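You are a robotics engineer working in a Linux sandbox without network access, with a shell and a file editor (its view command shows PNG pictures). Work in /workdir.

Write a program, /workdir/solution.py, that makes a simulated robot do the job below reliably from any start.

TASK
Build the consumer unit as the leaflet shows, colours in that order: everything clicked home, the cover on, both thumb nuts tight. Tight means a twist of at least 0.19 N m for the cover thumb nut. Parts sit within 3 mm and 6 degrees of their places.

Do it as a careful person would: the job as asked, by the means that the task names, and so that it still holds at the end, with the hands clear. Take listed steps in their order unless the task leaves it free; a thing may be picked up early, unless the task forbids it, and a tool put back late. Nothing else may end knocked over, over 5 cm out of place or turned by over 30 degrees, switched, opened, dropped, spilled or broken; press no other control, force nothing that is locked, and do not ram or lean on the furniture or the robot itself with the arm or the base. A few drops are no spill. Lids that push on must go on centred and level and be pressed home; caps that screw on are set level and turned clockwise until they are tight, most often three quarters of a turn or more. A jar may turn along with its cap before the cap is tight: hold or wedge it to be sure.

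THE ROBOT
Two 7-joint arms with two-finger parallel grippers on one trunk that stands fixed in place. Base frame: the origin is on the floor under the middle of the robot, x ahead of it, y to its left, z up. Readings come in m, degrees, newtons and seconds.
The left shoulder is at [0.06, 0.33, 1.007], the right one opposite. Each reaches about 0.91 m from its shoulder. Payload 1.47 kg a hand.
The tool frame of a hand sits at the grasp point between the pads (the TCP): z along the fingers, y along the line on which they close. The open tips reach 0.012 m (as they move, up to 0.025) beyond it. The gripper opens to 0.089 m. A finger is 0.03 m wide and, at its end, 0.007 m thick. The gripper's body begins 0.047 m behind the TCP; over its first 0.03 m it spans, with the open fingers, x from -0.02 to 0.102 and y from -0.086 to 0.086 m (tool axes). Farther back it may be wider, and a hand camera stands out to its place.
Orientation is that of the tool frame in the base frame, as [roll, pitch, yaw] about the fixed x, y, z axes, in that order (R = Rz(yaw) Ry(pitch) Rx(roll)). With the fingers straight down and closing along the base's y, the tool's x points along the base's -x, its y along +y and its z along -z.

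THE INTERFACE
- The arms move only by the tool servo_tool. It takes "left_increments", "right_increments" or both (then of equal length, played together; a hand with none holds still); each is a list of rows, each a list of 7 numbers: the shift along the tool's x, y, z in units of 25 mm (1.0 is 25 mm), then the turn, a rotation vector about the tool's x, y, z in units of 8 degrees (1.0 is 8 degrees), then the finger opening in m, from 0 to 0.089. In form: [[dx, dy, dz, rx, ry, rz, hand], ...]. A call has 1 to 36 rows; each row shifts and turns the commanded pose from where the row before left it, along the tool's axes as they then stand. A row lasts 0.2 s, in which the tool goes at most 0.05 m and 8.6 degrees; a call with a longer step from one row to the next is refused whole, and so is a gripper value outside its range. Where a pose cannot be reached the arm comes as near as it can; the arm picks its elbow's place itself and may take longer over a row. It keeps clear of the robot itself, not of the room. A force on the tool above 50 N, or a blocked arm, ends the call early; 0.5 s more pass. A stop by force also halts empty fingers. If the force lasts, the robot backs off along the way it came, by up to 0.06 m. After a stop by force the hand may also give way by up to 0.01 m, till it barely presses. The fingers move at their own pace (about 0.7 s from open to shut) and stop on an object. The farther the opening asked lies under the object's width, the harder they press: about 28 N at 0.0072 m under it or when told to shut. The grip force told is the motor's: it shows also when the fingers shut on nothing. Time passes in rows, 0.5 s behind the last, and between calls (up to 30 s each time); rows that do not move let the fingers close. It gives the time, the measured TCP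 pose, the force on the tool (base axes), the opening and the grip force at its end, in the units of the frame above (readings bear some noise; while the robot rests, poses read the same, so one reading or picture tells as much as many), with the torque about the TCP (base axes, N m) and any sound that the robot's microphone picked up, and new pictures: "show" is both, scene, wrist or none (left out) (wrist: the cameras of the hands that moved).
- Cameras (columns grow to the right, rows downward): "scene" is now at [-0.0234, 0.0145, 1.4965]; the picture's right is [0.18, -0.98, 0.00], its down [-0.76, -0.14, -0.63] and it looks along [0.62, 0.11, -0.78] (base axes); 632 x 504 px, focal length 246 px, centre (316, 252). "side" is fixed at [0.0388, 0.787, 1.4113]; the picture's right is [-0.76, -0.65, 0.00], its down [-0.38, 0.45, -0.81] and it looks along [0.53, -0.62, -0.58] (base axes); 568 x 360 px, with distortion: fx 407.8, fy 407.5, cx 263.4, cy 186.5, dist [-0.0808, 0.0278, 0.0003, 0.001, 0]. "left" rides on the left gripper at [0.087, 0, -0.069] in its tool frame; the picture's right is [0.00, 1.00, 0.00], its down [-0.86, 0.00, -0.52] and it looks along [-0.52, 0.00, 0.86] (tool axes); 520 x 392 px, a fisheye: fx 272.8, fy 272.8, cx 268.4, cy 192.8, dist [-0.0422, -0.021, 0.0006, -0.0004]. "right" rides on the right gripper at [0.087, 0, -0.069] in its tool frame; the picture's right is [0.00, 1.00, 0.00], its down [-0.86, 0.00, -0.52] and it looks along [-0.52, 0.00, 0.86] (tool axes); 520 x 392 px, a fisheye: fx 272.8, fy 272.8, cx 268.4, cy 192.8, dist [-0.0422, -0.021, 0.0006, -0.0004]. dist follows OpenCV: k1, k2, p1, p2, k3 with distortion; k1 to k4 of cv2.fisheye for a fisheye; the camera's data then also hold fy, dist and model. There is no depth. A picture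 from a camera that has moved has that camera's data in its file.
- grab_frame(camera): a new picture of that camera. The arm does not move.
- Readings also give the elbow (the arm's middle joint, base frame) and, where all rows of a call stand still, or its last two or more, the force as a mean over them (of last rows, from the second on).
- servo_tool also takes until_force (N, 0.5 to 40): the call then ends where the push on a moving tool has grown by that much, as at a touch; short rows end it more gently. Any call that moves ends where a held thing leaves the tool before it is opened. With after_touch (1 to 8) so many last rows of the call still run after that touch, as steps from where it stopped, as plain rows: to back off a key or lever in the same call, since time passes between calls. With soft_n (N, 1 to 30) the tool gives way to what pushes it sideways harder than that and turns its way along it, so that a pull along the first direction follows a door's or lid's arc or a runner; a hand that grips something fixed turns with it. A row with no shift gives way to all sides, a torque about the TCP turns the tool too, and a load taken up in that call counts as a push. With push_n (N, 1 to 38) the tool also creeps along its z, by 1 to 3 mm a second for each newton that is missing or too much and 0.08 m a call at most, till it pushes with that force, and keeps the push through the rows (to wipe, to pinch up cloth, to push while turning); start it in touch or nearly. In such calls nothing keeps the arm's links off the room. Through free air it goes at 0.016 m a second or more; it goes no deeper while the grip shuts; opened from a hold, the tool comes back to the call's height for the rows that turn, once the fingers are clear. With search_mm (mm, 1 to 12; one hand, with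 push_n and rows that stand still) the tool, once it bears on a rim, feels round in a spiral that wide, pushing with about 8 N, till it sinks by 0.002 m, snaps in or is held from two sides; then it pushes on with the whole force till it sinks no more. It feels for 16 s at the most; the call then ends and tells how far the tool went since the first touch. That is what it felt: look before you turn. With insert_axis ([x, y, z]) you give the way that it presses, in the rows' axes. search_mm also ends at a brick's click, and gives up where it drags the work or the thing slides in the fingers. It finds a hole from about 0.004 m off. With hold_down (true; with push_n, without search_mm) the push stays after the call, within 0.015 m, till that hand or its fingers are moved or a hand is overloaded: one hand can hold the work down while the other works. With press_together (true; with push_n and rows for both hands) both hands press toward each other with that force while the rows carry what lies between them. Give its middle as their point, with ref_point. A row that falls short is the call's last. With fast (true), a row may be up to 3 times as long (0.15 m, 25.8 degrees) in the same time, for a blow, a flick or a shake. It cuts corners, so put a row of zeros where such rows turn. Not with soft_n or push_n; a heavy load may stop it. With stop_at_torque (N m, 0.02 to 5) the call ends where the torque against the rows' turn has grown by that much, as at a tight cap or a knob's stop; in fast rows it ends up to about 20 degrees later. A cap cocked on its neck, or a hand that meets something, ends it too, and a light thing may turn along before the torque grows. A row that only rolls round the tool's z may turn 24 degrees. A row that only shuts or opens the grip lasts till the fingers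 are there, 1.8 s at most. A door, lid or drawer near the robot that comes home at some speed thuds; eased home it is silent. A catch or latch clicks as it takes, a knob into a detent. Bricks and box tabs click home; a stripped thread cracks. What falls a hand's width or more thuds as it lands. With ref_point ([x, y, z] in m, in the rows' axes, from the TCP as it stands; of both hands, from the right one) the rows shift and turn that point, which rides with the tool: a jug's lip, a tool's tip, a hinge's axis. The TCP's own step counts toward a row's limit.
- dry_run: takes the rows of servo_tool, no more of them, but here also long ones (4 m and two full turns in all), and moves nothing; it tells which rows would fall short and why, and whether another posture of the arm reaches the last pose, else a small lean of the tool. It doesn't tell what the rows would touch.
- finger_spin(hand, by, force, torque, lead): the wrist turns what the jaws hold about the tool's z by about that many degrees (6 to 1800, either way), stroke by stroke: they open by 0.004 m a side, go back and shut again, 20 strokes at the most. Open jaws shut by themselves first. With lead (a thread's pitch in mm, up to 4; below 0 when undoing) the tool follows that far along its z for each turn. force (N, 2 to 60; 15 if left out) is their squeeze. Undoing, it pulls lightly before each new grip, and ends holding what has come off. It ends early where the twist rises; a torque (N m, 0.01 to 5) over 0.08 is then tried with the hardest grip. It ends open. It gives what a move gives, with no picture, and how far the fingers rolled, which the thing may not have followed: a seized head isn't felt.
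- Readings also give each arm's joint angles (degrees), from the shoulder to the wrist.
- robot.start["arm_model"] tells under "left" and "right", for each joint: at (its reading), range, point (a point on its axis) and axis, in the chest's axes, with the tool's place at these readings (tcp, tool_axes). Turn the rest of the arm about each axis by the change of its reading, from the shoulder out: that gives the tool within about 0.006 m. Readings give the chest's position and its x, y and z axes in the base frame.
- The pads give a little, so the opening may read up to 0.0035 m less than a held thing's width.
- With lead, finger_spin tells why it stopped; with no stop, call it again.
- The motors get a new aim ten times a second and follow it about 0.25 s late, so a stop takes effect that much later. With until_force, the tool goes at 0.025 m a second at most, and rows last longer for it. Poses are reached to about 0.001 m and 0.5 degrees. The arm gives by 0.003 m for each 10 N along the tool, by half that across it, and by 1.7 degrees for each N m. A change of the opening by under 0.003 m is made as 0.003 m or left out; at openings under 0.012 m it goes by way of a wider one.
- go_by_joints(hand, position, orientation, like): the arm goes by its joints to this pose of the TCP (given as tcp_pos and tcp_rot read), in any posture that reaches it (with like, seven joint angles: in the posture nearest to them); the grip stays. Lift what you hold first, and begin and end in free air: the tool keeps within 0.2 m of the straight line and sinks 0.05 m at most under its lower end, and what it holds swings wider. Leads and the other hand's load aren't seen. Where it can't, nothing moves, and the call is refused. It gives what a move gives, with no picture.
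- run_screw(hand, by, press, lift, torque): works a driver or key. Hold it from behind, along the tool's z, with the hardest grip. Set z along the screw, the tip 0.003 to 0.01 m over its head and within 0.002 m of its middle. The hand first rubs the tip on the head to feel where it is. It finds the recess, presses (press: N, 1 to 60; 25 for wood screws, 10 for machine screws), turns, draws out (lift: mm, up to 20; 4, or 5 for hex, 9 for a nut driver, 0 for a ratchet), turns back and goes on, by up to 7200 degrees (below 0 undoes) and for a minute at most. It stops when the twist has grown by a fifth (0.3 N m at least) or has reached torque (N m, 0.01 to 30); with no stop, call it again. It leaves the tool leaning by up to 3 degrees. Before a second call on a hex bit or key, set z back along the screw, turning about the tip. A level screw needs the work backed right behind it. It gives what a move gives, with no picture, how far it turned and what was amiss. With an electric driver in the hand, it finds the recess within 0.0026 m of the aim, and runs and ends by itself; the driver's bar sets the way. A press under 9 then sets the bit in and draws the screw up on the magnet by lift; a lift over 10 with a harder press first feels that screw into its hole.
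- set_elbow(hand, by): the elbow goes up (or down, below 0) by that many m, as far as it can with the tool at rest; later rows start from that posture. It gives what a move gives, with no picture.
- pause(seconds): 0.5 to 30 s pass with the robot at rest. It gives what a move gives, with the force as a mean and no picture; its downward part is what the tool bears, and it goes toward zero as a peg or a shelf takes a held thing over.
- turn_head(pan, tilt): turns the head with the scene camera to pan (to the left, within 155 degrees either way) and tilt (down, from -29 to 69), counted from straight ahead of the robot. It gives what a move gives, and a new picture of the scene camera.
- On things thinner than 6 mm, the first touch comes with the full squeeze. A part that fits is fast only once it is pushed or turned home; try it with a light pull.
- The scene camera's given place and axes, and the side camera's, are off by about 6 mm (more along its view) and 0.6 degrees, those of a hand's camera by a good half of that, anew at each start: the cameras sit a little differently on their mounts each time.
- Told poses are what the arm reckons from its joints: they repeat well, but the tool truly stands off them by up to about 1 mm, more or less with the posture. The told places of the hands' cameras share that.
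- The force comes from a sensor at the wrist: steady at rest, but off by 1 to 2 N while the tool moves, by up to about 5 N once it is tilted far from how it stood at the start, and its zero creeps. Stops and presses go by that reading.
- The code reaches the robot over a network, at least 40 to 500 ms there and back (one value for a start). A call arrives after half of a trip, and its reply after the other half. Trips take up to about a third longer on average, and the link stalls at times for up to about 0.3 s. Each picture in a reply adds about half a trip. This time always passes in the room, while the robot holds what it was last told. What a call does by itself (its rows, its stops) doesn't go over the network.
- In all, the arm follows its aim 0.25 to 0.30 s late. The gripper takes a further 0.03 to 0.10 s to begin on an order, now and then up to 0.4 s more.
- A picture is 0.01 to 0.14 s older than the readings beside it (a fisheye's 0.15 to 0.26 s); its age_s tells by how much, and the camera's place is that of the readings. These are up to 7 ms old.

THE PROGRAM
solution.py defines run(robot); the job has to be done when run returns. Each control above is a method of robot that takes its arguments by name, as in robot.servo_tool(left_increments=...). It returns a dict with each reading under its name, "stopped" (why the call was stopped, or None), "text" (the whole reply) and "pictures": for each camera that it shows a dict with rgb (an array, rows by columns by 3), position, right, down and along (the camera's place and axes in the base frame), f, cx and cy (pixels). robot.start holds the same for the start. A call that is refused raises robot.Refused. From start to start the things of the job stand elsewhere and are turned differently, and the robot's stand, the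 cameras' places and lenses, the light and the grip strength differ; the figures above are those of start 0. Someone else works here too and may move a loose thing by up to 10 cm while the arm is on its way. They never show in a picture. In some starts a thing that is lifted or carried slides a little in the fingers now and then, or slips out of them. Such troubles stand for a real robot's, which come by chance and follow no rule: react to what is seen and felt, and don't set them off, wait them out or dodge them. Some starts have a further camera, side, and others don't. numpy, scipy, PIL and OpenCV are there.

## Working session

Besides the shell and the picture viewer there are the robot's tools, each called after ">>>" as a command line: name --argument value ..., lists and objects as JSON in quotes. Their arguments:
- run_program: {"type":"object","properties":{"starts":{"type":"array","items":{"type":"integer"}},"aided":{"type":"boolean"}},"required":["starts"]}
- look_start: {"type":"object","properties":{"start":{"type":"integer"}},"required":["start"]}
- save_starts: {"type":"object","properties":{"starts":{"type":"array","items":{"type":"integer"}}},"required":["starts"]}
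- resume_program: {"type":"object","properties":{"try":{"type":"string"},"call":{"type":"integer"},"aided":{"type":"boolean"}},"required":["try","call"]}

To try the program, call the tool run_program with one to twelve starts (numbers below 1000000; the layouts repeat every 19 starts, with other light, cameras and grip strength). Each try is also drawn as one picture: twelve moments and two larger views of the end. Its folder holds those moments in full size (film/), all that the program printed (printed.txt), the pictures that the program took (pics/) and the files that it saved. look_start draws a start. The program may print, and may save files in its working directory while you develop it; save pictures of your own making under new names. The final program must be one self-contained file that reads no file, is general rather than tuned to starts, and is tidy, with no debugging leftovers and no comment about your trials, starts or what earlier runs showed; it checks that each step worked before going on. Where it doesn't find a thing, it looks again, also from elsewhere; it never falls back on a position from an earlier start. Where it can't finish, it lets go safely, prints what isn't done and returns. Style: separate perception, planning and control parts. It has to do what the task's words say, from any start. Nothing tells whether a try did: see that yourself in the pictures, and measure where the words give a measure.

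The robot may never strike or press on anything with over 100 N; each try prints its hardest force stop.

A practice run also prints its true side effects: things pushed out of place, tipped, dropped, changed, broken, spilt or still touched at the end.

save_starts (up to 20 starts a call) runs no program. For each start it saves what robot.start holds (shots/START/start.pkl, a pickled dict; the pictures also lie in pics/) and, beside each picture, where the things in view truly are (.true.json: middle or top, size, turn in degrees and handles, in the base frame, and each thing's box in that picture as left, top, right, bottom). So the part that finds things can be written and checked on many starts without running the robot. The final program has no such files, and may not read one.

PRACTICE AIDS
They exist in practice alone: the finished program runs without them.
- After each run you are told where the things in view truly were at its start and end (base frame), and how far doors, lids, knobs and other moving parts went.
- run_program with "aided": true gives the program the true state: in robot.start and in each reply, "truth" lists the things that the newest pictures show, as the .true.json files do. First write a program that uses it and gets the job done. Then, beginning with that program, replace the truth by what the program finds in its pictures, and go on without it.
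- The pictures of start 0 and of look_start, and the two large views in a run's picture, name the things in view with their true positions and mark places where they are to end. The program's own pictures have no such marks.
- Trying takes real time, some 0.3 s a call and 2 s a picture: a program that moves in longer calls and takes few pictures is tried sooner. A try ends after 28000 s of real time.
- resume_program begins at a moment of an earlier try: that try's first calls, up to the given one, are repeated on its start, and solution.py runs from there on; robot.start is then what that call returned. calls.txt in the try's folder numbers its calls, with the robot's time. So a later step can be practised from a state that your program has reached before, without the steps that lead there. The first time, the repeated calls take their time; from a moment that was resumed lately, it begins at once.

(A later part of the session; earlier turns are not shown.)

```bash
cd /workdir && cat src/a_geometry.py src/b_parts.py
```

```text
"""Assembles a consumer unit with a two-armed robot.

The file has five parts: geometry and part models, perception, planning, control, and the job itself.
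Lengths are in millimetres, angles in degrees and poses are 4 x 4 matrices in the robot's base frame.
"""
import contextlib
import itertools
import re
from dataclasses import dataclass
from functools import lru_cache

import cv2
import numpy as np
from scipy.spatial.transform import Rotation

# ======================================================================================================
# Geometry
# ======================================================================================================

X, Y, Z = np.eye(3)


def shift(x=0.0, y=0.0, z=0.0):
    pose = np.eye(4)
    pose[:3, 3] = x, y, z
    return pose


def turn(axis, degrees=1.0):
    pose = np.eye(4)
    pose[:3, :3] = Rotation.from_rotvec(np.asarray(axis, float) * degrees, degrees=True).as_matrix()
    return pose


def nudge(values):
    """The pose given by a shift (first three values) and a rotation vector (last three)."""
    return shift(*values[:3]) @ turn(values[3:])


def pose_from(position, axes):
    """A pose from a position and nearly orthogonal axes (columns)."""
    u, _, vt = np.linalg.svd(axes)
    pose = shift(*position)
    pose[:3, :3] = u @ vt
    return pose


def invert(pose):
    return np.linalg.inv(pose)


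def carry(pose, points):
    """Points given in the frame of a pose, in the frame that the pose is given in."""
    return points @ np.swapaxes(pose[..., :3, :3], -1, -2) + pose[..., None, :3, 3]


def dot(a, b):
    return np.einsum('...i,...i', a, b)


def unit(vectors):
    return vectors / (np.linalg.norm(vectors, axis=-1, keepdims=True) + 1e-12)


def rotation_vector(pose):
    return Rotation.from_matrix(pose[..., :3, :3]).as_rotvec(degrees=True)


def apart(a, b):
    """Distance and angle between two poses."""
    between = invert(a) @ b
    return np.linalg.norm(between[:3, 3]), np.linalg.norm(rotation_vector(between))


def raised(pose, height):
    return shift(z=height) @ pose


def spun(pose, degrees):
    """A pose turned about the vertical through its own origin."""
    return shift(*pose[:3, 3]) @ turn(Z, degrees) @ shift(*-pose[:3, 3]) @ pose


def in_batches(function, items, size):
    """A function of a long array, worked out piece by piece to spare memory."""
    return np.concatenate([function(items[first:first + size]) for first in range(0, max(len(items), 1), size)])


def grid(*axes):
    return np.stack(np.meshgrid(*axes, indexing='ij'), -1).reshape(-1, len(axes))


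class Solid:
    """A convex solid of one colour between two parallel polygons with matching corners."""

    def __init__(self, lower, upper, colour):
        self.lower, self.upper, self.colour = np.array(lower, float), np.array(upper, float), colour
        self.corners = np.vstack([self.lower, self.upper])
        self.centre = self.corners.mean(0)
        self.radius = np.linalg.norm(self.corners - self.centre, axis=1).max()
        rim = np.roll(self.lower, -1, 0) - self.lower
        cap = np.cross(rim[0], rim[1])
        normals = unit(np.vstack([np.cross(rim, self.upper - self.lower), cap, cap]))
        anchors = np.vstack([self.lower, self.lower[0], self.upper[0]])
        self.normals = normals * np.sign(((anchors - self.centre) * normals).sum(1))[:, None]
        self.offsets = (self.normals * anchors).sum(1)

    def moved(self, pose):
        return Solid(carry(pose, self.lower), carry(pose, self.upper), self.colour)

    def edges(self):
        pairs = [(ring, np.roll(ring, -1, 0)) for ring in (self.lower, self.upper)] + [(self.lower, self.upper)]
        return [edge for starts, ends in pairs for edge in zip(starts, ends)]

    def contains(self, points, margin=0.0):
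        return (points @ self.normals.T < self.offsets + margin).all(-1)

    def cast(self, origins, rays):
        """Distance along each ray to the solid (infinite where it misses) and the normal there."""
        speed = self.normals @ rays.T
        speed[np.abs(speed) < 1e-9] = 1e-9
        reach = (self.offsets[:, None] - self.normals @ np.atleast_2d(origins).T) / speed
        entering = np.where(speed < 0, reach, -np.inf)
        entry, leave = entering.max(0), np.where(speed > 0, reach, np.inf).min(0)
        return np.where((entry < leave) & (entry > 0), entry, np.inf), self.normals[entering.argmax(0)]


def box(xs, ys, zs, colour):
    """A box from its three ranges; a single number stands for the range from minus that to plus that."""
    (x0, x1), (y0, y1) = ((-r, r) if np.isscalar(r) else r for r in (xs, ys))
    return Solid(*([(x0, y0, z), (x1, y0, z), (x1, y1, z), (x0, y1, z)] for z in zs), colour)


def drum(radii, zs, colour, at=(0, 0)):
    """An upright cylinder, or a cone's frustum if two radii are given."""
    angles = np.arange(16) * np.pi / 8
    circle = np.c_[np.cos(angles), np.sin(angles)] * 1.013
    rings = [np.c_[circle * r + at, np.full(16, z)] for r, z in zip(np.broadcast_to(radii, 2), zs)]
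    return Solid(*rings, colour)


def frame_of(outer, inner, zs, colour):
    """Four boxes round a rectangular opening; both rectangles are given as (x0, x1, y0, y1)."""
    (x0, x1, y0, y1), (u0, u1, v0, v1) = outer, inner
    return [box((x0, x1), (y0, v0), zs, colour), box((x0, x1), (v1, y1), zs, colour),
            box((x0, u0), (y0, y1), zs, colour), box((u1, x1), (y0, y1), zs, colour)]


class Shape:
    """A union of solids."""

    def __init__(self, solids):
        self.solids = solids
        self.corners = np.vstack([solid.corners for solid in solids])
        self.centre = (self.corners.min(0) + self.corners.max(0)) / 2
        self.radius = np.linalg.norm(self.corners - self.centre, axis=1).max()

    @lru_cache(maxsize=None)
    def edge_samples(self, spacing):
        """Points on the edges and the edges' directions there."""
        points, directions = [], []
        for start, end in (edge for solid in self.solids for edge in solid.edges()):
            length = np.linalg.norm(end - start)
            if length > 0.8:
                count = max(1, round(length / spacing))
                points.append(start + np.outer((np.arange(count) + 0.5) / count, end - start))
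                directions.append(np.tile((end - start) / length, (count, 1)))
        return np.vstack(points), np.vstack(directions)

    def contains(self, points, margin=0.0):
        return np.any([solid.contains(points, margin) for solid in self.solids], 0)

    def cast(self, origin, rays):
        """Distance, colour and normal of the first surface on each ray from one origin."""
        depth, colour, normal = np.full(len(rays), np.inf), np.zeros(len(rays), int), np.zeros((len(rays), 3))
        near = rays_towards(self, origin, rays)
        near_rays = rays[near]
        for solid in self.solids if len(near) else ():
            aimed = near[rays_towards(solid, origin, near_rays)]
            distance, facing = solid.cast(origin, rays[aimed])
            first = distance < depth[aimed] - 1e-6
            hit = aimed[first]
            depth[hit], colour[hit], normal[hit] = distance[first], solid.colour, facing[first]
        return depth, colour, normal


def rays_towards(body, origin, rays):
    """Indices of the rays that meet a body's bounding sphere."""
    offset = body.centre - origin
    beyond = offset @ offset - body.radius ** 2
    return np.flatnonzero(rays @ offset > np.sqrt(beyond)) if beyond > 0 else np.arange(len(rays))


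# ======================================================================================================
# Part models. Each has its origin in the middle of its underside. Seen from the robot, the fitted unit
# has x to the right and y away.
# ======================================================================================================

(TABLE, WHITE, GREY, DARK, BLACK, SHADOW, RED, ORANGE, BRASS, YELLOW, LIME, GREEN, BLUE, PURPLE,
 COPPER, SCREWS, NAVY, OLIVE) = range(18)

WAY_PITCH, RAIL_Y, FLOOR_Z, COVER_TOP = 18.0, -12.0, 7.6, 68.5
GROMMET_Z, BAR_Z, MODULE_Z, COVER_Z, BLANK_Z = 0.8, 7.6, 14.5, 26.4, 60.5
SHOULDER_Z, NOSE_Z, NOSE_Y = 49.5, 67.5, 22.4
GROMMET_HOLES = (-30.0, -75.0), (40.0, -75.0)
NEUTRAL_SEAT, EARTH_SEAT = (-78.0, 62.0), (28.0, 62.0)
STUDS = (-120.0, -72.0), (120.0, 66.0)
STUD_TOP = 78.5
YAWS = np.arange(0, 360, 15)


def base_shape():
    solids = [box(145, 95, (0, FLOOR_Z), WHITE), *frame_of((-145, 145, -95, 95), (-142, 142, -92, 92), (0, 26), WHITE),
              box(117.3, (-29.5, 5.5), (FLOOR_Z, 18.5), GREY), box(115, (-20.8, -11.2), (18.5, 19), COPPER)]
    for side in (-1, 1):
        solids += [box(sorted((117.3 * side, 123.8 * side)), (-32, 8), (FLOOR_Z, 31), GREY),
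                   box(sorted((145 * side, 163 * side)), 14, (0, 3), GREY)]
    for x, y in (NEUTRAL_SEAT, EARTH_SEAT):
        solids += frame_of((x - 43, x + 43, y - 10.4, y + 10.4), (x - 40.2, x + 40.2, y - 7.5, y + 7.5),
                           (FLOOR_Z, 13), WHITE)
    for stud in STUDS:
        solids += [drum(6, (FLOOR_Z, 65.5), WHITE, stud), drum(2, (65.5, STUD_TOP), BRASS, stud)]
    return Shape(solids + [drum(9.6, (FLOOR_Z, FLOOR_Z + 0.1), SHADOW, hole) for hole in GROMMET_HOLES])


def cover_shape():
    outline = (-145, 145, -95, 95)
    return Shape(frame_of(outline, (-117.3, 117.3, -34.7, 11.2), (39, 42), WHITE)
                 + frame_of(outline, (-142, 142, -92, 92), (0, 42), WHITE)
                 + [drum(3, (42, 42.1), SHADOW, stud) for stud in STUDS])


def module_shape(width, colour, toggle):
    half = width / 2
    solids = [box(half, 41, (5.5, SHOULDER_Z), WHITE), box(half, (17.7, 41), (0, SHOULDER_Z), WHITE),
              box(half, (-41, -17.7), (0, SHOULDER_Z), WHITE), box(half - 0.3, NOSE_Y, (SHOULDER_Z, NOSE_Z), colour),
              box(half - 1.3, (8.3, 18.3), (NOSE_Z, NOSE_Z + 0.1), WHITE)]
    if toggle:
        return Shape(solids + [box(half - 2.8, (-14.5, -7.5), (NOSE_Z, 77), BLACK)])
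    return Shape(solids + [box(6, (-14.5, -7.5), (NOSE_Z, NOSE_Z + 0.1), GREEN)])


def bar_shape(colour, shaded, distant=False):
    """A terminal bar. From a distance its screws blend with the brass."""
    screws = [drum(2.1, (23.7, 25.3), SCREWS, (x, 0)) for x in np.arange(-31.5, 32, 9)]
    return Shape([box(40, 7, (0, 15.8), colour), box(40, 7, (15.8, 15.9), shaded), box(37, 4.2, (15.9, 23.7), BRASS),
                  *([box(37, 4.2, (23.7, 23.8), SCREWS)] if distant else screws)])


def grommet_shape():
    return Shape([drum(9.3, (0, 7), BLACK), drum(13.5, (7, 15.5), BLACK), drum((13.5, 7), (15.5, 22), BLACK)])


def nut_shape():
    return Shape([drum(7, (0, 4), BRASS), drum(12.4, (4, 13.7), BRASS), drum(2.4, (13.7, 13.8), SHADOW)])


def blank_shape():
    return Shape([box(8.45, 22.7, (0, 9), GREY), box(8.6, 25.7, (9, 10.9), GREY), box(6.75, 13.8, (11.4, 19.6), GREY)])


def leaflet_shape():
    """The leaflet's stand, a leaning board on a floor flap, with the origin in the middle of its front edge."""
    edges = [[(-210, y, z), (210, y, z), (210, y + 4, z), (-210, y + 4, z)] for y, z in ((0, 0), (141, 265))]
    return Shape([Solid(*edges, WHITE), box(210, (0, 195), (0, 2), WHITE)])


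def finger_reach(opening):
    """How far the fingertips reach beyond the grasp point; the fingers swing on 55 mm links."""
    return np.sqrt(55 ** 2 - (opening / 2 - 8) ** 2) - 29.1


@lru_cache(maxsize=64)
def finger_shape(opening, margin=0.0):
    """Both fingers with their links, in the tool frame."""
    tip, half, solids = finger_reach(opening), opening / 2, []
    for side in (-1, 1):
        def across(inner, outer):
            return sorted((side * (inner - margin), side * (outer + margin)))
        solids += [box(15 + margin, across(half, half + 7), (tip - 14 - margin, tip + margin), BLACK),
                   box(16 + margin, across(half, half + 12.5), (tip - 42, tip - 14 + margin), BLACK)]
        rings = [[(x * (17 + margin), y, z) for x, y in zip((-1, 1, 1, -1), np.repeat(across(half, half + out), 2))]
                 for z, out in ((tip - 53, 49), (tip - 36, 16))]
        solids += [Solid(*rings, BLACK), box(17 + margin, across(min(half, 20), half + 49), (-70, tip - 53), BLACK)]
    return Shape(solids)


@dataclass(eq=False)
class Hold:
    """Two opposite faces that the pads can take, given as the box between them and the axis across them."""
    axis: int
    low: tuple
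    high: tuple
    final: bool = False     # whether the part may be fitted by it
    cost: float = 0.0


@dataclass(eq=False)
class Fitting:
    """How a part goes to its place, in heights above that place."""
    entry: float            # where it is still free
    mouth: float            # where a light push leaves it at the most if it has found the way in
    push: float             # that push, in newtons
    sidestep: float = 0.0   # how far it keeps from its neighbour on its way down to the entry


@dataclass(eq=False)
class Kind:
    """What is known of a sort of part beforehand."""
    name: str
    shape: Shape
    holds: tuple = ()
    fitting: Fitting = None
    symmetry: int = 360     # the turn about its own z that leaves it the same; 0 if it is round
    tilts: tuple = ()       # the turns from upright into the other ways in which it is laid out
    falls: tuple = ()       # the turns into the ways in which it lies only after a fall
    distant: Shape = None   # how it looks from a distance, if not like its shape

    def __post_init__(self):
        self.rests = []
        for tilt in (np.eye(4), *self.tilts, *self.falls):
            x, y, _ = carry(tilt, self.shape.centre)[0] * (tilt[2, 2] < 0.5)
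            self.rests.append(shift(-x, -y, -carry(tilt, self.shape.corners)[:, 2].min()) @ tilt)


@dataclass(eq=False)
class Thing:
    """A part, or the leaflet, and where it is believed to be."""
    kind: Kind
    pose: np.ndarray = None
    fitted: bool = False

    def cast(self, origin, rays):
        local = invert(self.pose)
        return self.kind.shape.cast(local[:3, :3] @ origin + local[:3, 3], rays @ local[:3, :3].T)

    @property
    def centre(self):
        return carry(self.pose, self.kind.shape.centre)[0]

    @property
    def rest(self):
        """The index of the rest of its kind that it lies in."""
        return int(np.argmax([rest[2, :3] @ self.pose[2, :3] for rest in self.kind.rests]))

    def lies_flat(self, level):
        """Whether it is in one of its rests on the table."""
        return np.allclose(self.pose[2], self.kind.rests[self.rest][2] + [0, 0, 0, level], atol=0.02)


def alike(kind, pose):
    """The poses in which a part looks the same as at this one."""
    return np.array([pose @ turn(Z, yaw) for yaw in (range(0, 360, kind.symmetry) if kind.symmetry else YAWS)])


class Relief:
    """The heights of some things as seen from above, and of the walls round the table if it is given."""
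    CORNER, SIZE = np.array([100.0, -900.0]), np.array([1100.0, 1800.0])
    BACK_WALL, SIDE_WALL_GAP = 980.0, 85.0

    def __init__(self, things, table=None):
        self.slabs, self.maps = [], {}
        for solid, pose in ((solid, thing.pose) for thing in things for solid in thing.kind.shape.solids):
            lower, upper = carry(pose, solid.lower), carry(pose, solid.upper)
            shares = np.linspace(0, 1, 2 + int(np.linalg.norm(upper[0] - lower[0]) / 50) ** 2)
            rings = [lower + share * (upper - lower) for share in shares]
            self.slabs += [np.vstack(pair) for pair in zip(rings, rings[1:])]
        if table is not None:
            self.slabs += [box(*ranges, (0, 1500), TABLE).corners for ranges in
                           (((self.BACK_WALL, 1200), 900), ((100, 1200), (-900, table[:, 1].min() - self.SIDE_WALL_GAP)))]
        self.slabs.sort(key=lambda slab: slab[:, 2].max())

    def heights(self, points, margin):
        """The greatest height within a margin round each point; zero where there is nothing."""
        cell = max(0.5, margin / 6)
        if margin not in self.maps:
            image = np.zeros((self.SIZE / cell).astype(int)[::-1], np.float32)
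            for slab in self.slabs:
                hull = cv2.convexHull(((slab[:, :2] - self.CORNER) / cell * 16 - 8).astype(np.int32))
                cv2.fillConvexPoly(image, hull, slab[:, 2].max(), shift=4)
                cv2.polylines(image, [hull], True, slab[:, 2].max(), max(1, round(2 * margin / cell) - 1), shift=4)
            self.maps[margin] = image
        image = self.maps[margin]
        columns, rows = (((points[..., i] - self.CORNER[i]) / cell).astype(int) for i in (0, 1))
        return image[rows.clip(0, len(image) - 1), columns.clip(0, image.shape[1] - 1)]

    def headroom(self, points, margin):
        """For each set of points, how far it could sink before it comes within a margin of anything."""
        return (points[..., 2] - self.heights(points, margin)).min(-1)

    def headroom_at(self, poses, points, margin):
        """The headroom of some points that are carried to each of some poses."""
        return in_batches(lambda some: self.headroom(carry(some, points), margin), poses, 100)


def module_kind(name, width, colour, toggle=True):
    half = width / 2
    holds = (Hold(1, (-half, -NOSE_Y, SHOULDER_Z), (half, NOSE_Y, NOSE_Z), final=True),
             Hold(1, (-half, -41, 15), (half, 41, SHOULDER_Z), cost=0.3),
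             Hold(0, (-half, -22, 30), (half, 22, NOSE_Z), cost=0.3),
             Hold(2, (-half, 24, 0), (half, 41, SHOULDER_Z), cost=1.5),
             Hold(2, (-half, -41, 0), (half, -24, SHOULDER_Z), cost=1.5))
    return Kind(name, module_shape(width, colour, toggle), holds, Fitting(15, 6.0, 14, 2.5),
                tilts=(turn(Y, 90), turn(Y, -90)), falls=(turn(X, 90), turn(X, -90)))


def bar_kind(name, *colours):
    holds = (Hold(1, (-22, -7, 0), (22, 7, 16), final=True),
             Hold(0, (-40, -7, 0), (40, 7, 16), final=True, cost=0.5),
             Hold(2, (-22, -4.5, 0), (22, 4.5, 24.5)))
    return Kind(name, bar_shape(*colours), holds, Fitting(11, 4.4, 8), 180,
                tilts=(turn(X, 90),), falls=(turn(X, 180),), distant=bar_shape(*colours, True))


TUMBLED = (turn(Y, 90), turn(Y, 180))
BASE = Kind('base', base_shape())
LEAFLET = Kind('leaflet', leaflet_shape())
COVER = Kind('cover', cover_shape(), (Hold(0, (117.3, -28, 12), (145, 8, 33), final=True),
                                      Hold(0, (-145, -28, 12), (-117.3, 8, 33)),
                                      Hold(1, (-16, -95, 12), (16, -34.7, 33))), Fitting(21, 3.0, 6))
MAIN_SWITCH = module_kind('main switch', 35.3, RED)
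SURGE = module_kind('surge module', 17.6, ORANGE, toggle=False)
EARTH_LEAKAGE = module_kind('earth leakage module', 35.3, DARK)
PURPLE_BREAKER = module_kind('purple breaker', 17.6, PURPLE)
BLUE_BREAKER = module_kind('blue breaker', 17.6, BLUE)
YELLOW_BREAKER = module_kind('yellow breaker', 17.6, YELLOW)
GREEN_BREAKER = module_kind('green breaker', 17.6, GREEN)
NEUTRAL_BAR = bar_kind('neutral bar', BLUE, NAVY)
EARTH_BAR = bar_kind('earth bar', LIME, OLIVE)
GROMMET = Kind('cable grommet', grommet_shape(), (Hold(1, (-6, -13.4, 7), (6, 13.4, 15.5), final=True),),
               Fitting(12, 5.9, 14), 0, falls=TUMBLED)
NUT = Kind('thumb nut', nut_shape(), (Hold(1, (-6, -12, 4), (6, 12, 14), final=True),),
           Fitting(14, 7.5, 6), 0, falls=TUMBLED)
BLANK = Kind('blanking plate', blank_shape(), (Hold(1, (-6.75, -13.9, 11), (6.75, 13.9, 19.6), final=True),
                                               Hold(0, (-8.6, -20, 0), (8.6, 20, 11), cost=0.3),
                                               Hold(1, (-8.6, -25.7, 7), (8.6, 25.7, 11), cost=1.0)),
             Fitting(12, 7.0, 14, 1.0), 180, falls=TUMBLED)
MODULES = (MAIN_SWITCH, SURGE, EARTH_LEAKAGE, PURPLE_BREAKER, BLUE_BREAKER, YELLOW_BREAKER, GREEN_BREAKER)


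def way(number, height):
    return shift(WAY_PITCH * (number - 7), RAIL_Y, height)


# The leaflet's steps in their order: each part and its place in the frame of the base.
BUILD = (*((GROMMET, shift(*hole, GROMMET_Z)) for hole in GROMMET_HOLES),
         (NEUTRAL_BAR, shift(*NEUTRAL_SEAT, BAR_Z)), (EARTH_BAR, shift(*EARTH_SEAT, BAR_Z)),
         (MAIN_SWITCH, way(1.5, MODULE_Z)), (SURGE, way(3, MODULE_Z)), (EARTH_LEAKAGE, way(4.5, MODULE_Z)),
         (PURPLE_BREAKER, way(6, MODULE_Z)), (PURPLE_BREAKER, way(7, MODULE_Z)), (BLUE_BREAKER, way(8, MODULE_Z)),
         (YELLOW_BREAKER, way(9, MODULE_Z)), (GREEN_BREAKER, way(10, MODULE_Z)), (GREEN_BREAKER, way(11, MODULE_Z)),
         (COVER, shift(z=COVER_Z)),
         *((NUT, shift(*stud, COVER_TOP)) for stud in STUDS),
         (BLANK, way(12, BLANK_Z)), (BLANK, way(13, BLANK_Z)))
```

```bash
cd /workdir && cat src/c_vision.py
```

```text
# ======================================================================================================
# Perception: pictures, colours, and fitting models to them
# ======================================================================================================

CAMERA_ON_TOOL = pose_from([87, 0, -69], np.array([[0, 1, 0], [-0.8561, 0, -0.5168], [-0.5168, 0, 0.8561]]).T)

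# For each colour: log(red / green), log(blue / green), their spread along and across that direction,
# and its brightness as a share of white: the least on a side face, the least on a top face, the most.
PALETTE = np.array([
    [0.20, -0.19, 0.065, 0.030, 0.22, 0.22, 0.80],    # table
    [0.01, -0.01, 0.040, 0.030, 0.30, 0.62, 1.50],    # white
    [-0.02, 0.04, 0.030, 0.025, 0.25, 0.45, 0.95],    # grey
    [-0.01, 0.05, 0.045, 0.040, 0.08, 0.22, 0.46],    # dark
    [-0.01, 0.03, 0.045, 0.040, 0.00, 0.00, 0.32],    # black
    [0.10, -0.08, 0.090, 0.060, 0.00, 0.00, 0.27],    # shadow
    [0.88, -0.05, 0.200, 0.080, 0.20, 0.45, 1.20],    # red
    [0.46, -0.75, 0.150, 0.070, 0.35, 0.65, 1.40],    # orange
    [0.19, -0.61, 0.100, 0.045, 0.30, 0.55, 1.40],    # brass
    [0.15, -0.97, 0.170, 0.045, 0.35, 0.55, 1.40],    # yellow
    [-0.45, -0.65, 0.140, 0.065, 0.12, 0.55, 1.20],   # lime
    [-0.54, -0.44, 0.150, 0.060, 0.20, 0.35, 0.85],   # green
    [-0.37, 0.51, 0.130, 0.065, 0.18, 0.45, 1.20],    # blue
    [0.32, 0.56, 0.140, 0.055, 0.20, 0.40, 1.10],     # purple
    [0.50, -0.40, 0.110, 0.045, 0.45, 0.50, 1.30],    # copper
    [0.11, -0.27, 0.170, 0.030, 0.30, 0.52, 1.30],    # steel screws in brass
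    [-0.16, 0.35, 0.120, 0.055, 0.10, 0.15, 0.70],    # navy: blue in the shade
    [-0.22, -0.48, 0.130, 0.070, 0.12, 0.25, 0.70],   # olive: lime in the shade
], np.float32)
DULLED = {BLUE: NAVY, LIME: OLIVE, BRASS: SCREWS}    # how narrow faces look when they are blurred or shaded


def colour_features(rgb):
    """Chroma and brightness of white-balanced pixels."""
    logs = np.log(rgb + 0.06)
    return logs[..., 0] - logs[..., 1], logs[..., 2] - logs[..., 1], rgb.max(-1)


def likeness(features, colour, on_top=False):
    """How well pixels go with a colour (one, or one for each pixel), from 0 to 1."""
    red, blue, brightness = features
    mid_red, mid_blue, along, across, side_low, top_low, high = np.moveaxis(PALETTE[colour], -1, 0)
    low = top_low if on_top else side_low
    hue = np.arctan2(mid_blue, mid_red)
    red, blue = red - mid_red, blue - mid_blue
    misfit = (((red * np.cos(hue) + blue * np.sin(hue)) / along) ** 2
              + ((blue * np.cos(hue) - red * np.sin(hue)) / across) ** 2
              + ((brightness - np.clip(brightness, low, high)) / 0.05) ** 2)
    return 1 / (1 + (misfit / 5) ** 2)


def unlike(first, second):
    """Whether two colours can be told apart."""
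    def typical(colour):
        return PALETTE[colour, 0], PALETTE[colour, 1], PALETTE[colour, 5:].mean(-1)
    return np.maximum(likeness(typical(first), second), likeness(typical(second), first)) < 0.4


def white_of(rgb):
    """The mean of a picture's brightest neutral pixels that are not burnt out."""
    pixels = rgb[::3, ::3].reshape(-1, 3).astype(np.float32)
    pixels = pixels[pixels.max(1) < 250]
    darkest = pixels.min(1)
    low, high = np.percentile(darkest, [95, 99])
    return pixels[(darkest >= low) & (darkest <= high)].mean(0)


def sample(image, pixels):
    """An image's values at pixel positions of any array shape."""
    flat = np.nan_to_num(pixels.reshape(-1, 2)).astype(np.float32)
    padded = np.resize(flat, (-(-len(flat) // 1024), 1024, 2)) if len(flat) else np.zeros((1, 1, 2), np.float32)
    values = cv2.remap(image, padded, None, cv2.INTER_LINEAR)
    return values.reshape(-1, *image.shape[2:])[:len(flat)].reshape(pixels.shape[:-1] + image.shape[2:])


class Camera:
    """A hand's fisheye camera: its lens, the error of its mount and its colour cast."""

    def __init__(self, pictures):
        first = pictures[0]
        self.focus, self.middle = np.array([first['f'], first['fy']]), np.array([first['cx'], first['cy']])
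        angles = np.linspace(0, 1.3, 1301)
        self.lens = angles, angles * (1 + sum(k * angles ** (2 * i + 2) for i, k in enumerate(first['dist'])))
        self.mount = np.eye(4)
        cast = np.median([white / white.mean() for white in (white_of(p['rgb']) for p in pictures)], 0)
        self.cast = cast.astype(np.float32)
        rows, columns = np.indices(first['rgb'].shape[:2])
        self.field = ((np.hypot(columns - self.middle[0], rows - self.middle[1]) < 252)
                      & (rows > 2) & (rows < 335) & (columns > 2) & (columns < columns.max() - 2))

    def pixels(self, points):
        radius = np.hypot(points[..., 0], points[..., 1]) + 1e-9
        scale = np.interp(np.arctan2(radius, points[..., 2]), *self.lens, right=9) / radius
        return points[..., :2] * scale[..., None] * self.focus + self.middle

    def rays(self, pixels):
        flat = (pixels - self.middle) / self.focus
        radius = np.hypot(flat[..., 0], flat[..., 1]) + 1e-9
        angle = np.interp(radius, *self.lens[::-1])
        return np.concatenate([flat * (np.sin(angle) / radius)[..., None], np.cos(angle)[..., None]], -1)


class View:
    """One picture of a hand's camera, taken with the fingers at some opening."""

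    def __init__(self, camera, picture, opening):
        self.camera = camera
        axes = np.array([picture['right'], picture['down'], picture['along']]).T
        self.told = pose_from(np.array(picture['position']) * 1000, axes)
        self.tool = self.told @ invert(CAMERA_ON_TOOL)
        rgb = cv2.GaussianBlur(picture['rgb'].astype(np.float32), (0, 0), 0.6) / camera.cast
        darkest = rgb.min(-1)[camera.field]
        red, blue, _ = colour_features(rgb[camera.field] / 200)
        brown = rgb[camera.field][(red > 0.1) & (blue < -0.08), 1]
        table_white = 1.9 * np.median(brown) if len(brown) > 5000 else 0
        self.rgb = rgb / np.float32(max(np.percentile(darkest, 97), table_white))
        self.clear = self.clear_of_fingers(max(0, round(opening)))

    def clear_of_fingers(self, opening):
        """The mask of the pixels that show the room."""
        eye = invert(self.tool) @ self.pose
        height, width = self.camera.field.shape
        pixels = grid(np.arange(0, height, 2.0), np.arange(0, width, 2.0))[:, ::-1] + 0.5
        depth = finger_shape(opening, 1.0).cast(eye[:3, 3], self.camera.rays(pixels) @ eye[:3, :3].T)[0]
        free = np.isinf(depth).reshape(-(-height // 2), -1).repeat(2, 0).repeat(2, 1)[:height, :width]
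        return (free & self.camera.field).astype(np.float32)

    @property
    def pose(self):
        return self.told @ self.camera.mount

    @property
    def eye(self):
        return self.pose[:3, 3]

    def pixels(self, points):
        pose = self.pose
        return self.camera.pixels((points - pose[:3, 3]) @ pose[:3, :3])

    def rays(self, pixels):
        return self.camera.rays(pixels) @ self.pose[:3, :3].T

    def shows(self, pixels):
        return sample(self.clear, pixels) > 0.99

    def features(self, pixels):
        return colour_features(sample(self.rgb, pixels))

    def render(self, things, pixels):
        """Distance, colour, normal and index of the thing that each pixel should show; -1 for the table."""
        rays, eye = self.rays(pixels), self.eye
        depth, colour = np.full(len(rays), np.inf), np.full(len(rays), TABLE)
        normal, owner = np.zeros((len(rays), 3)), np.full(len(rays), -1)
        for index, thing in enumerate(things):
            distance, seen, facing = thing.cast(eye, rays)
            first = distance < depth
            depth[first], colour[first], normal[first], owner[first] = distance[first], seen[first], facing[first], index
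        return depth, colour, normal, owner


class Contour:
    """The edges of a thing that a view should show, with the colours expected on their two sides."""

    def __init__(self, view, thing, others):
        self.view = view
        points, directions = thing.kind.shape.edge_samples(max(1.5, thing.kind.shape.radius / 35))
        self.points, self.directions = points, directions
        pixels, normals, stretch = self.project(thing.pose)
        usable = view.shows(pixels + 2 * normals) & view.shows(pixels - 2 * normals) & (stretch > 0.3)
        points, directions, pixels, normals = (a[usable] for a in (points, directions, pixels, normals))
        sides = np.concatenate([pixels - 0.35 * normals, pixels + 0.35 * normals])
        depth, colour, facing, owner = (a.reshape(2, len(points), *a.shape[1:])
                                        for a in view.render([thing, *others], sides))
        distance = np.linalg.norm(carry(thing.pose, points) - view.eye, axis=1)
        touching = (owner == 0) & (np.abs(depth - distance) < 2)
        in_front = (depth < distance - 2).any(0)
        creased = (colour[0] != colour[1]) | ((facing[0] * facing[1]).sum(1) < 0.7) | ~touching.all(0)
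        keep = touching.any(0) & ~in_front & creased
        self.points, self.directions, self.colours = points[keep], directions[keep], colour[:, keep]
        wide = np.concatenate([pixels[keep] - 1.8 * normals[keep], pixels[keep] + 1.8 * normals[keep]])
        broad = (view.render([thing, *others], wide)[1].reshape(2, -1) == self.colours).all(0)
        self.contrasting = broad & unlike(*self.colours)
        self.telling = self.contrasting if self.contrasting.sum() > 20 else broad & (self.colours[0] != self.colours[1])

    def project(self, pose):
        """Pixels of the edge points, the edges' normals there, and how little the edges are foreshortened."""
        world = carry(pose, self.points)
        pixels = self.view.pixels(world)
        step = self.view.pixels(world + 0.1 * self.directions @ pose[:3, :3].T) - pixels
        scale = 10 * np.linalg.norm(world - self.view.eye, axis=1) / self.view.camera.focus[0]
        return pixels, unit(step)[:, ::-1] * [-1, 1], np.linalg.norm(step, axis=1) * scale

    def by_colour(self, pixels, normals, reach):
        """Offsets along the normals at which the expected change of colour is seen, and its strength."""
        steps = np.arange(-reach - 2, reach + 2.01, 0.5)
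        line = pixels[:, None] + steps[:, None] * normals[:, None]
        features = self.view.features(line)
        lead = likeness(features, self.colours[0][:, None]) - likeness(features, self.colours[1][:, None])
        total = np.cumsum(np.pad(lead * self.view.shows(line), ((0, 0), (1, 0))), 1)
        change = ((total[:, 4:-5] - total[:, :-9]) - (total[:, 9:] - total[:, 5:-4])) / 8
        best = (change * (1 - 0.3 * (steps[4:-4] / reach) ** 2)).argmax(1)
        return steps[4:-4][best], np.maximum(change[np.arange(len(best)), best], 0) * self.contrasting

    def by_gradient(self, pixels, normals, reach):
        """Offsets along the normals at which the picture has an edge, and its strength."""
        steps = np.arange(-reach - 1, reach + 1.01, 0.5)
        line = pixels[:, None] + steps[:, None] * normals[:, None]
        along = normals[:, None, ::-1] * [1, -1]
        profile = sum(sample(self.view.rgb, line + k * along) for k in (-1, 0, 1)) / 3
        slope = np.linalg.norm(profile[:, 2:] - profile[:, :-2], axis=2)
        before, middle, after = slope[:, :-2], slope[:, 1:-1], slope[:, 2:]
        peaks = ((middle >= before) & (middle > after)) * middle * np.exp(-(steps[2:-2] / reach) ** 2)
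        rows, best = np.arange(len(pixels)), peaks.argmax(1)
        low, top, high = before[rows, best], middle[rows, best], after[rows, best]
        offsets = steps[2:-2][best] + np.clip(0.25 * (low - high) / (low - 2 * top + high - 1e-9), -0.5, 0.5)
        return offsets, np.clip((top - 0.025) / 0.12, 0, 1) * (peaks[rows, best] > 0)

    def sharp(self, pose):
        """For each edge point, whether the picture has any edge there."""
        offsets, strengths = self.by_gradient(*self.project(pose)[:2], 1.5)
        return (np.abs(offsets) < 0.8) & (strengths > 0.25)

    def support(self, pose):
        """For each edge point between different colours, whether the picture bears it out."""
        return (self.sharp(pose) | (self.by_colour(*self.project(pose)[:2], 1.5)[1] > 0.2))[self.telling]


COARSE = ((Contour.by_colour, 10), (Contour.by_colour, 6), (Contour.by_colour, 4))
FINE = ((Contour.by_colour, 3), (Contour.by_gradient, 2), (Contour.by_gradient, 1.5))


def fit(thing, views, others, apply, spread, stages):
    """Adjusts some values till the thing's edges lie on those of the pictures, and returns the contours.

    apply(values) moves the thing (or the cameras); spread tells how far from zero each value may well be.
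    """
    values, stiffness = np.zeros(len(spread)), 1 / np.square(spread)
    for number, (measure, reach) in enumerate(stages):
        apply(values)
        if number % 2 == 0:
            contours = [c for c in (Contour(view, thing, others) for view in views) if len(c.points)]
        if not contours:
            return []
        projected = [contour.project(thing.pose)[:2] for contour in contours]
        offsets, weights = map(np.concatenate, zip(*(measure(c, *p, reach) for c, p in zip(contours, projected))))
        pixels, normals = map(np.concatenate, zip(*projected))

        def travel(trial):
            apply(trial)
            moved = np.concatenate([c.view.pixels(carry(thing.pose, c.points)) for c in contours])
            return ((moved - pixels) * normals).sum(1)

        slopes = np.stack([travel(values + 0.01 * step) / 0.01 for step in np.eye(len(values))], 1)
        change = np.zeros(len(values))
        for tolerance in (1.0, 0.5, 0.3, 0.25):
            robust = weights / (1 + ((offsets - slopes @ change) / (tolerance * reach)) ** 2)
            change = np.linalg.solve((slopes.T * robust) @ slopes + np.diag(stiffness),
                                     (slopes.T * robust) @ offsets - stiffness * values)
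        values = values + change
    apply(values)
    return contours


def support(contours, pose):
    """The share of a thing's expected edges that the pictures show, and their number."""
    seen = np.concatenate([contour.support(pose) for contour in contours] + [np.zeros(0, bool)])
    return seen.sum() / max(len(seen), 1), len(seen)


def agreement(views, rivals, others):
    """How well each of two poses of a thing explains the colours of those pixels in which they differ."""
    total, count = np.zeros(2), 20
    for view in views:
        pixels = grid(*(np.arange(0.0, size, 2) for size in view.clear.shape))[:, ::-1]
        pixels = pixels[view.shows(pixels) & np.isfinite(rivals[0].cast(view.eye, view.rays(pixels))[0])]
        colours = np.array([view.render([rival, *others], pixels)[1] for rival in rivals])
        differ = colours[0] != colours[1]
        total += likeness(view.features(pixels[differ]), colours[:, differ]).sum(1)
        count += differ.sum()
    return total / count


def fit_standing(thing, views, others, stages, spread=(10, 10, 10)):
    """Fits a thing's place and turn at its present height; returns its support."""
    start, middle = thing.pose, thing.centre
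    spins_freely = not thing.kind.symmetry and thing.rest == 0

    def apply(values):
        thing.pose = shift(*middle) @ shift(*values[:2]) @ turn(Z, values[2]) @ shift(*-middle) @ start

    contours = fit(thing, views, others, apply, [*spread[:2], 1e-3 if spins_freely else spread[2]], stages)
    return support(contours, thing.pose)
```

```bash
cd /workdir && cat src/d_search.py
```

```text
# ======================================================================================================
# Perception: finding things
# ======================================================================================================

WORK_AREA = np.array([[330.0, -680.0], [1010.0, 720.0]])
SIX_WAYS_UP = np.array([turn(X, 0), turn(X, 180), *(turn(axis, 90) for axis in (X, -X, Y, -Y))])


@lru_cache(maxsize=None)
def template(kind, rest):
    """What a kind looks like from above: layers of (height, colour, points), and points round its foot."""
    shape = Shape([solid.moved(kind.rests[rest]) for solid in (kind.distant or kind.shape).solids])
    spacing, gap = max(1.5, shape.radius / 40), max(4.0, shape.radius / 12)
    low, high = shape.corners.min(0) - 2 * gap, shape.corners.max(0) + 2 * gap
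    xs, ys = (np.arange(low[i], high[i], spacing) for i in (0, 1))
    spots, sky = grid(xs, ys), 1e5 * Z
    rays = unit(np.c_[spots, np.zeros(len(spots))] - sky)
    depth, colour, _ = shape.cast(sky, rays)
    covered = np.isfinite(depth)
    height = (sky + rays * np.where(covered, depth, 0)[:, None])[:, 2]
    band = np.round(height / max(5, shape.radius / 10))
    layers = []
    for key in np.unique(np.c_[band, colour][covered], axis=0):
        members = covered & (band == key[0]) & (colour == key[1])
        if members.sum() > 5 and height[members].mean() < 100:
            layers.append((height[members].mean(), int(key[1]), spots[members]))
    outside = cv2.distanceTransform((~covered).reshape(len(xs), -1).astype(np.uint8), cv2.DIST_L2, 3) * spacing
    return layers, spots[(outside.ravel() > gap) & (outside.ravel() < 2 * gap)]


def best_views(views, point, count):
    """The views that show a point most plainly."""
    def merit(view):
        offset = view.eye - point
        around = point + np.array([[0, 0, 0], [25, 0, 0], [-25, 0, 0], [0, 25, 0], [0, -25, 0]])
        return view.shows(view.pixels(around)).mean() * offset[2] / np.linalg.norm(offset) ** 2.5
    return [view for view in sorted(views, key=merit, reverse=True)[:count] if merit(view) > 0]


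class Search:
    """Looks in some views for things that those known so far do not explain."""

    def __init__(self, views, known, level):
        self.views, self.known, self.level = views, [], level
        self.depth, self.explained = {}, {}
        for view in views:
            self.depth[view] = np.full(view.clear[::2, ::2].shape, 1e4, np.float32)
            self.explained[view] = likeness(colour_features(view.rgb), TABLE).astype(np.float32)
        for thing in known:
            self.add(thing)

    def add(self, thing):
        self.known.append(thing)
        for view in self.views:
            depth = self.depth[view]
            pixels = grid(*map(np.arange, depth.shape))[:, ::-1] * 2 + 0.5
            distance = thing.cast(view.eye, view.rays(pixels))[0].reshape(depth.shape)
            np.minimum(depth, distance, out=depth, casting='unsafe')
            grown = cv2.dilate(np.isfinite(distance).astype(np.uint8), np.ones((3, 3), np.uint8))
            covered = cv2.resize(grown, view.clear.shape[::-1], interpolation=cv2.INTER_NEAREST) > 0
            features = colour_features(view.rgb[covered])
            colours = {solid.colour for solid in thing.kind.shape.solids}
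            fits = np.max([likeness(features, colour) for colour in colours], 0)
            self.explained[view][covered] = np.maximum(self.explained[view][covered], fits)

    def looks(self, views, points):
        """For each view: the pixels of some points, and how plainly it shows them (zero if hidden)."""
        for view in views:
            offset, pixels = view.eye - points, view.pixels(points)
            distance = np.linalg.norm(offset, axis=1)
            plain = view.shows(pixels) & (distance < sample(self.depth[view], (pixels - 0.5) / 2) + 4)
            yield view, pixels, plain * (np.maximum(offset[:, 2], 0) / distance) ** 3 * (300 / distance) ** 2

    def evidence(self, views, points, colour):
        """How much better a colour at each point explains the views than what is known, from -1 to 1."""
        total, weight = np.zeros(len(points)), np.full(len(points), 0.1)
        for view, pixels, plain in self.looks(views, points):
            seen = plain > 0
            gain = likeness(view.features(pixels[seen]), colour, True) - sample(self.explained[view], pixels[seen])
            total[seen] += plain[seen] * gain
            weight += plain
        return total / weight

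    def vacancy(self, views, points):
        """How surely some view sees past each point, from 0 to 1; a half where none shows it."""
        best, seen = np.zeros(len(points)), np.zeros(len(points), bool)
        for view, pixels, plain in self.looks(views, points):
            best = np.maximum(best, (plain > 0) * sample(self.explained[view], pixels))
            seen |= plain > 0
        return np.where(seen, best, 0.5)

    def lattice(self, area, step):
        xs, ys = (np.arange(area[0][i], area[1][i], step) for i in (0, 1))
        return grid(xs, ys), (len(xs), len(ys))

    def table_outline(self):
        """The corners of the convex region that has the table's colour."""
        spots, size = self.lattice(WORK_AREA + [[-60, -150], [0, 150]], 4)
        total, weight = np.zeros(len(spots)), np.full(len(spots), 1e-3)
        for view, pixels, plain in self.looks(self.views, np.c_[spots, np.full(len(spots), self.level)]):
            total += plain * likeness(view.features(pixels), TABLE)
            weight += plain
        brown = (total / weight > 0.6).reshape(size).astype(np.uint8)
        brown = cv2.morphologyEx(brown, cv2.MORPH_OPEN, np.ones((9, 9), np.uint8))
        _, labels, stats, _ = cv2.connectedComponentsWithStats(brown)
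        large = (stats[labels, cv2.CC_STAT_AREA] > 1500) & (brown > 0)
        return cv2.convexHull(spots[large.ravel()].astype(np.float32))[:, 0]

    def seeds(self, kind, rest, area, count):
        """Places where a kind's telling colour shows up unexplained at the right height."""
        height, colour, _ = max(template(kind, rest)[0], key=lambda layer: (layer[1] not in (WHITE, SCREWS), len(layer[2])))
        spots, size = self.lattice(area, 4)
        points = np.c_[spots, np.full(len(spots), self.level + height)]
        gain = np.maximum(self.evidence(self.views, points, colour), 0).reshape(size)
        spot = cv2.GaussianBlur(gain, (0, 0), 1.3) - 1.2 * cv2.GaussianBlur(gain, (0, 0), 8)
        peaks = np.flatnonzero((spot == cv2.dilate(spot, np.ones((11, 11)))) & (spot > 0.08))
        peaks = peaks[np.argsort(-spot.flat[peaks])[:count]]
        return [(spot.flat[peak], spots[peak]) for peak in peaks]

    def match(self, kind, rest, area, views):
        """The best pose of a kind in one of its rests with its middle in an area, and the score of that."""
        layers, foot = template(kind, rest)
        step = max(2.0, kind.shape.radius / 25)
        half = int(np.linalg.norm(foot, axis=1).max() / step) + 1
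        spots, size = self.lattice(area + np.array([[-half * step], [half * step]]), step)
        shares = np.sqrt([len(points) for _, _, points in layers])
        terms = [(self.evidence(views, np.c_[spots, np.full(len(spots), self.level + height)], colour), points, share)
                 for (height, colour, points), share in zip(layers, shares / shares.sum())]
        terms.append((self.vacancy(views, np.c_[spots, np.full(len(spots), self.level)]) - 1, foot, 0.6))
        best = (-np.inf, None)
        for yaw in np.arange(0, 360 if rest else kind.symmetry or 1, 80 / half):
            score, turned = 0, turn(Z, yaw)[:2, :2]
            for values, points, share in terms:
                kernel = np.zeros((2 * half + 1,) * 2, np.float32)
                np.add.at(kernel, tuple(np.round(points @ turned.T / step + half).astype(int).T), share / len(points))
                score = score + cv2.matchTemplate(values.reshape(size).astype(np.float32), kernel, cv2.TM_CCORR)
            if score.max() > best[0]:
                place = area[0] + step * np.array(np.unravel_index(score.argmax(), score.shape))
                best = score.max(), shift(*place, self.level) @ turn(Z, yaw) @ kind.rests[rest]
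        return best

    def find_large(self, kind, area=WORK_AREA):
        """The likeliest pose of a large thing anywhere in an area, and its score."""
        return self.match(kind, 0, area, self.views)

    def find_small(self, kind, area=WORK_AREA):
        """The likeliest pose of a small part in an area that the edges bear out, and its score."""
        candidates = []
        seeds = [(strength, rest, spot) for rest in range(1 + len(kind.tilts))
                 for strength, spot in self.seeds(kind, rest, area, 5)]
        for strength, rest, spot in sorted(seeds, key=lambda seed: -seed[0]):
            if candidates and max(c[0] for c in candidates) > 0.6 and strength < 0.6 * max(s[0] for s in seeds):
                break
            views = best_views(self.views, np.append(spot, self.level + 20), 5)
            slack = 0.6 * kind.shape.radius
            candidates.append((*self.match(kind, rest, np.array([spot - slack, spot + slack]), views), views))
        best = (0, None)
        for score, pose, views in sorted(candidates, key=lambda c: -c[0])[:4]:
            if score > max(best[0], 0.1):
                thing = Thing(kind, pose)
                share, count = fit_standing(thing, views[:4], self.known, COARSE[2:] * 2 + FINE)
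                if count > 10 and score * share > best[0]:
                    best = score * share, thing.pose
        return best


@lru_cache(maxsize=None)
def surface(kind):
    """Points on the faces of a kind that can be seen, from its middle, with their normals and colours."""
    chance, shape, found = np.random.default_rng(0), kind.shape, []
    for eye in shape.centre + 5 * shape.radius * unit(chance.normal(size=(200, 3))):
        rays = unit(chance.uniform(shape.corners.min(0), shape.corners.max(0), (2, 3)) - eye)
        found += [(eye + depth * ray - shape.centre, normal, colour)
                  for ray, depth, colour, normal in zip(rays, *shape.cast(eye, rays)) if np.isfinite(depth)]
    return [np.array(column[:220]) for column in zip(*found)]


class FallenSearch:
    """Looks for a part that may lie any way up and on top of anything, by trying and improving many poses.

    The poses that it tries are those of the part's middle.
    """

    def __init__(self, kind, views, known, level):
        self.kind, self.views, self.known, self.level = kind, views, known, level
        self.relief, self.chance = Relief(known), np.random.default_rng(0)
        self.points, self.normals, colours = surface(kind)
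        self.colours, self.paints = np.unique(colours, return_inverse=True)
        self.weights = np.where(colours == WHITE, 0.4, 1.0)
        self.outline = kind.shape.edge_samples(kind.shape.radius / 3)[0] - kind.shape.centre
        self.outline = self.outline[::1 + len(self.outline) // 150]
        self.maps = [self.gains(view) for view in views]

    def gains(self, view):
        """For every other pixel: the distance of the known things, and how much better each colour explains it."""
        rows, columns = (np.arange(0.5, size, 2) for size in view.clear.shape)
        pixels = grid(rows, columns)[:, ::-1]
        depth, colour, normal, _ = (a.reshape(len(rows), len(columns), -1) for a in view.render(self.known, pixels))
        pixels = pixels.reshape(len(rows), -1, 2)
        features, faces = view.features(pixels), (2 * colour + (normal[..., 2:] > 0.8))[..., 0]
        explained = likeness(features, TABLE)
        for face in np.unique(faces):
            near = cv2.dilate((faces == face).astype(np.uint8), np.ones((3, 3), np.uint8))
            explained = np.maximum(explained, near * likeness(features, face // 2, face % 2))
        gains = [[np.maximum(likeness(features, colour, on_top), likeness(features, DULLED.get(colour, colour), on_top))
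                  - explained for on_top in (False, True)] for colour in self.colours]
        return depth[..., 0], np.array(gains) * view.shows(pixels)

    def evidence(self, points, normals, paints):
        """The mean gain over the views for bits of surface, each weighed by how squarely it faces the view."""
        total = 0
        for view, (depth, gains) in zip(self.views, self.maps):
            offset, pixels = view.eye - points, view.pixels(points) / 2
            distance = np.sqrt(dot(offset, offset))
            rows, columns = (pixels[..., 1 - i].clip(0, depth.shape[i] - 1).astype(int) for i in (0, 1))
            facing = np.maximum(dot(normals, offset), 0) / distance * (distance < depth[rows, columns] + 3)
            total = total + facing * gains[paints, (normals[..., 2] > 0.8).astype(int), rows, columns]
        return total / len(self.views)

    def gaps(self, poses):
        """How far each pose hovers over what is known, and how far it is above the table."""
        points = carry(poses, self.outline)
        return self.relief.headroom(points, 2), points[..., 2].min(-1) - self.level

    def scores(self, poses):
        over_things, over_table = self.gaps(poses)
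        misfit = np.maximum(np.minimum(over_things, over_table), np.maximum(-over_table, 0))
        normals = self.normals @ poses[..., :3, :3].swapaxes(-1, -2)
        gain = self.evidence(carry(poses, self.points), normals, self.paints) @ self.weights / self.weights.sum()
        return 4 * np.maximum(gain, 0) / (1 + (misfit / (3 + self.kind.shape.radius / 12)) ** 2)

    def shaken(self, poses, distance, angles):
        """Some poses, each shifted and turned by chance; angles are the spreads about the three axes of the room."""
        moved, size = poses.copy(), poses.shape[:-2]
        turns = Rotation.from_rotvec(self.chance.normal(0, angles, (*size, 3)).reshape(-1, 3), degrees=True)
        moved[..., :3, :3] = turns.as_matrix().reshape(*size, 3, 3) @ poses[..., :3, :3]
        moved[..., :3, 3] += self.chance.normal(0, distance, (*size, 3))
        return moved

    def first_guesses(self, area, last, freedom):
        """Poses that put the part's telling colour where that shows up, and poses near its last one."""
        paint, heights = np.bincount(self.paints, self.weights ** 4).argmax(), np.arange(4, 80, 8)
        spots = grid(*(np.arange(area[0][i], area[1][i], 4) for i in (0, 1)), heights[heights < 2 * self.kind.shape.radius])
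        spots[:, 2] += np.maximum(self.relief.heights(spots, 2), self.level)
        odds = np.maximum(self.evidence(spots, unit(np.tile(X + 5 * Z, (len(spots), 1))), paint), 1e-3) ** 4
        poses = self.shaken(self.chance.choice(SIX_WAYS_UP, 6000), 0, freedom * [30, 30, 200])
        marks = self.chance.choice(self.points[self.paints == paint], len(poses))
        poses[:, :3, 3] = self.chance.choice(spots, len(poses), p=odds / odds.sum()) - dot(poses[:, :3, :3], marks[:, None])
        if freedom.all():
            poses[:2000] = self.shaken(np.tile(last @ shift(*self.kind.shape.centre), (2000, 1, 1)), 15, 6)
        poses[:, 2, 3] -= in_batches(lambda some: np.minimum(*self.gaps(some)), poses, 300)
        return poses

    def improved(self, poses, freedom):
        """The best poses that some guesses lead to, as far as they differ from each other."""
        radius, distinct = self.kind.shape.radius, []
        poses = poses[np.argsort(-in_batches(self.scores, poses, 300))[:80]]
        for reach in np.geomspace(1, 0.15, 16):
            trials = self.shaken(poses[:, None].repeat(12, 1), reach * (2 + radius / 25), freedom * reach * min(15, 600 / radius))
            trials[:, 0] = poses
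            poses = trials[np.arange(len(poses)), self.scores(trials).argmax(1)]
        for pose in poses[np.argsort(-self.scores(poses))]:
            twins = alike(self.kind, pose)
            if all(np.linalg.norm((twins - other)[:, :3] * [15, 15, 15, 1], axis=(1, 2)).min() > 9 for other in distinct):
                distinct.append(pose)
        return distinct

    def fitted(self, start, freedom):
        """How well the edges and colours bear out a pose once it is fitted, and the part's pose then."""
        thing, centred = Thing(self.kind), shift(*self.kind.shape.centre)

        def apply(values):
            thing.pose = shift(*start[:3, 3]) @ nudge(values) @ shift(*-start[:3, 3]) @ start @ invert(centred)

        contours = fit(thing, self.views[:4], self.known, apply, [5, 5, 5, *(8 * freedom + 1e-3)], COARSE[1:] * 2 + FINE)
        sharp = np.concatenate([contour.sharp(thing.pose) for contour in contours] + [[False]])
        return support(contours, thing.pose)[0] * sharp.mean() * self.scores(thing.pose @ centred), thing.pose

    def find(self, area, last):
        """The likeliest pose of the part in an area, and its score. To lie level is likelier than to lean."""
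        found = []
        for freedom, odds in ((Z, 1.0), (np.ones(3), 0.7)):
            for start in self.improved(self.first_guesses(area, last, freedom), freedom)[:6]:
                score, pose = self.fitted(start, freedom)
                found.append((odds * score, pose))
        return max(found, key=lambda item: item[0])
```

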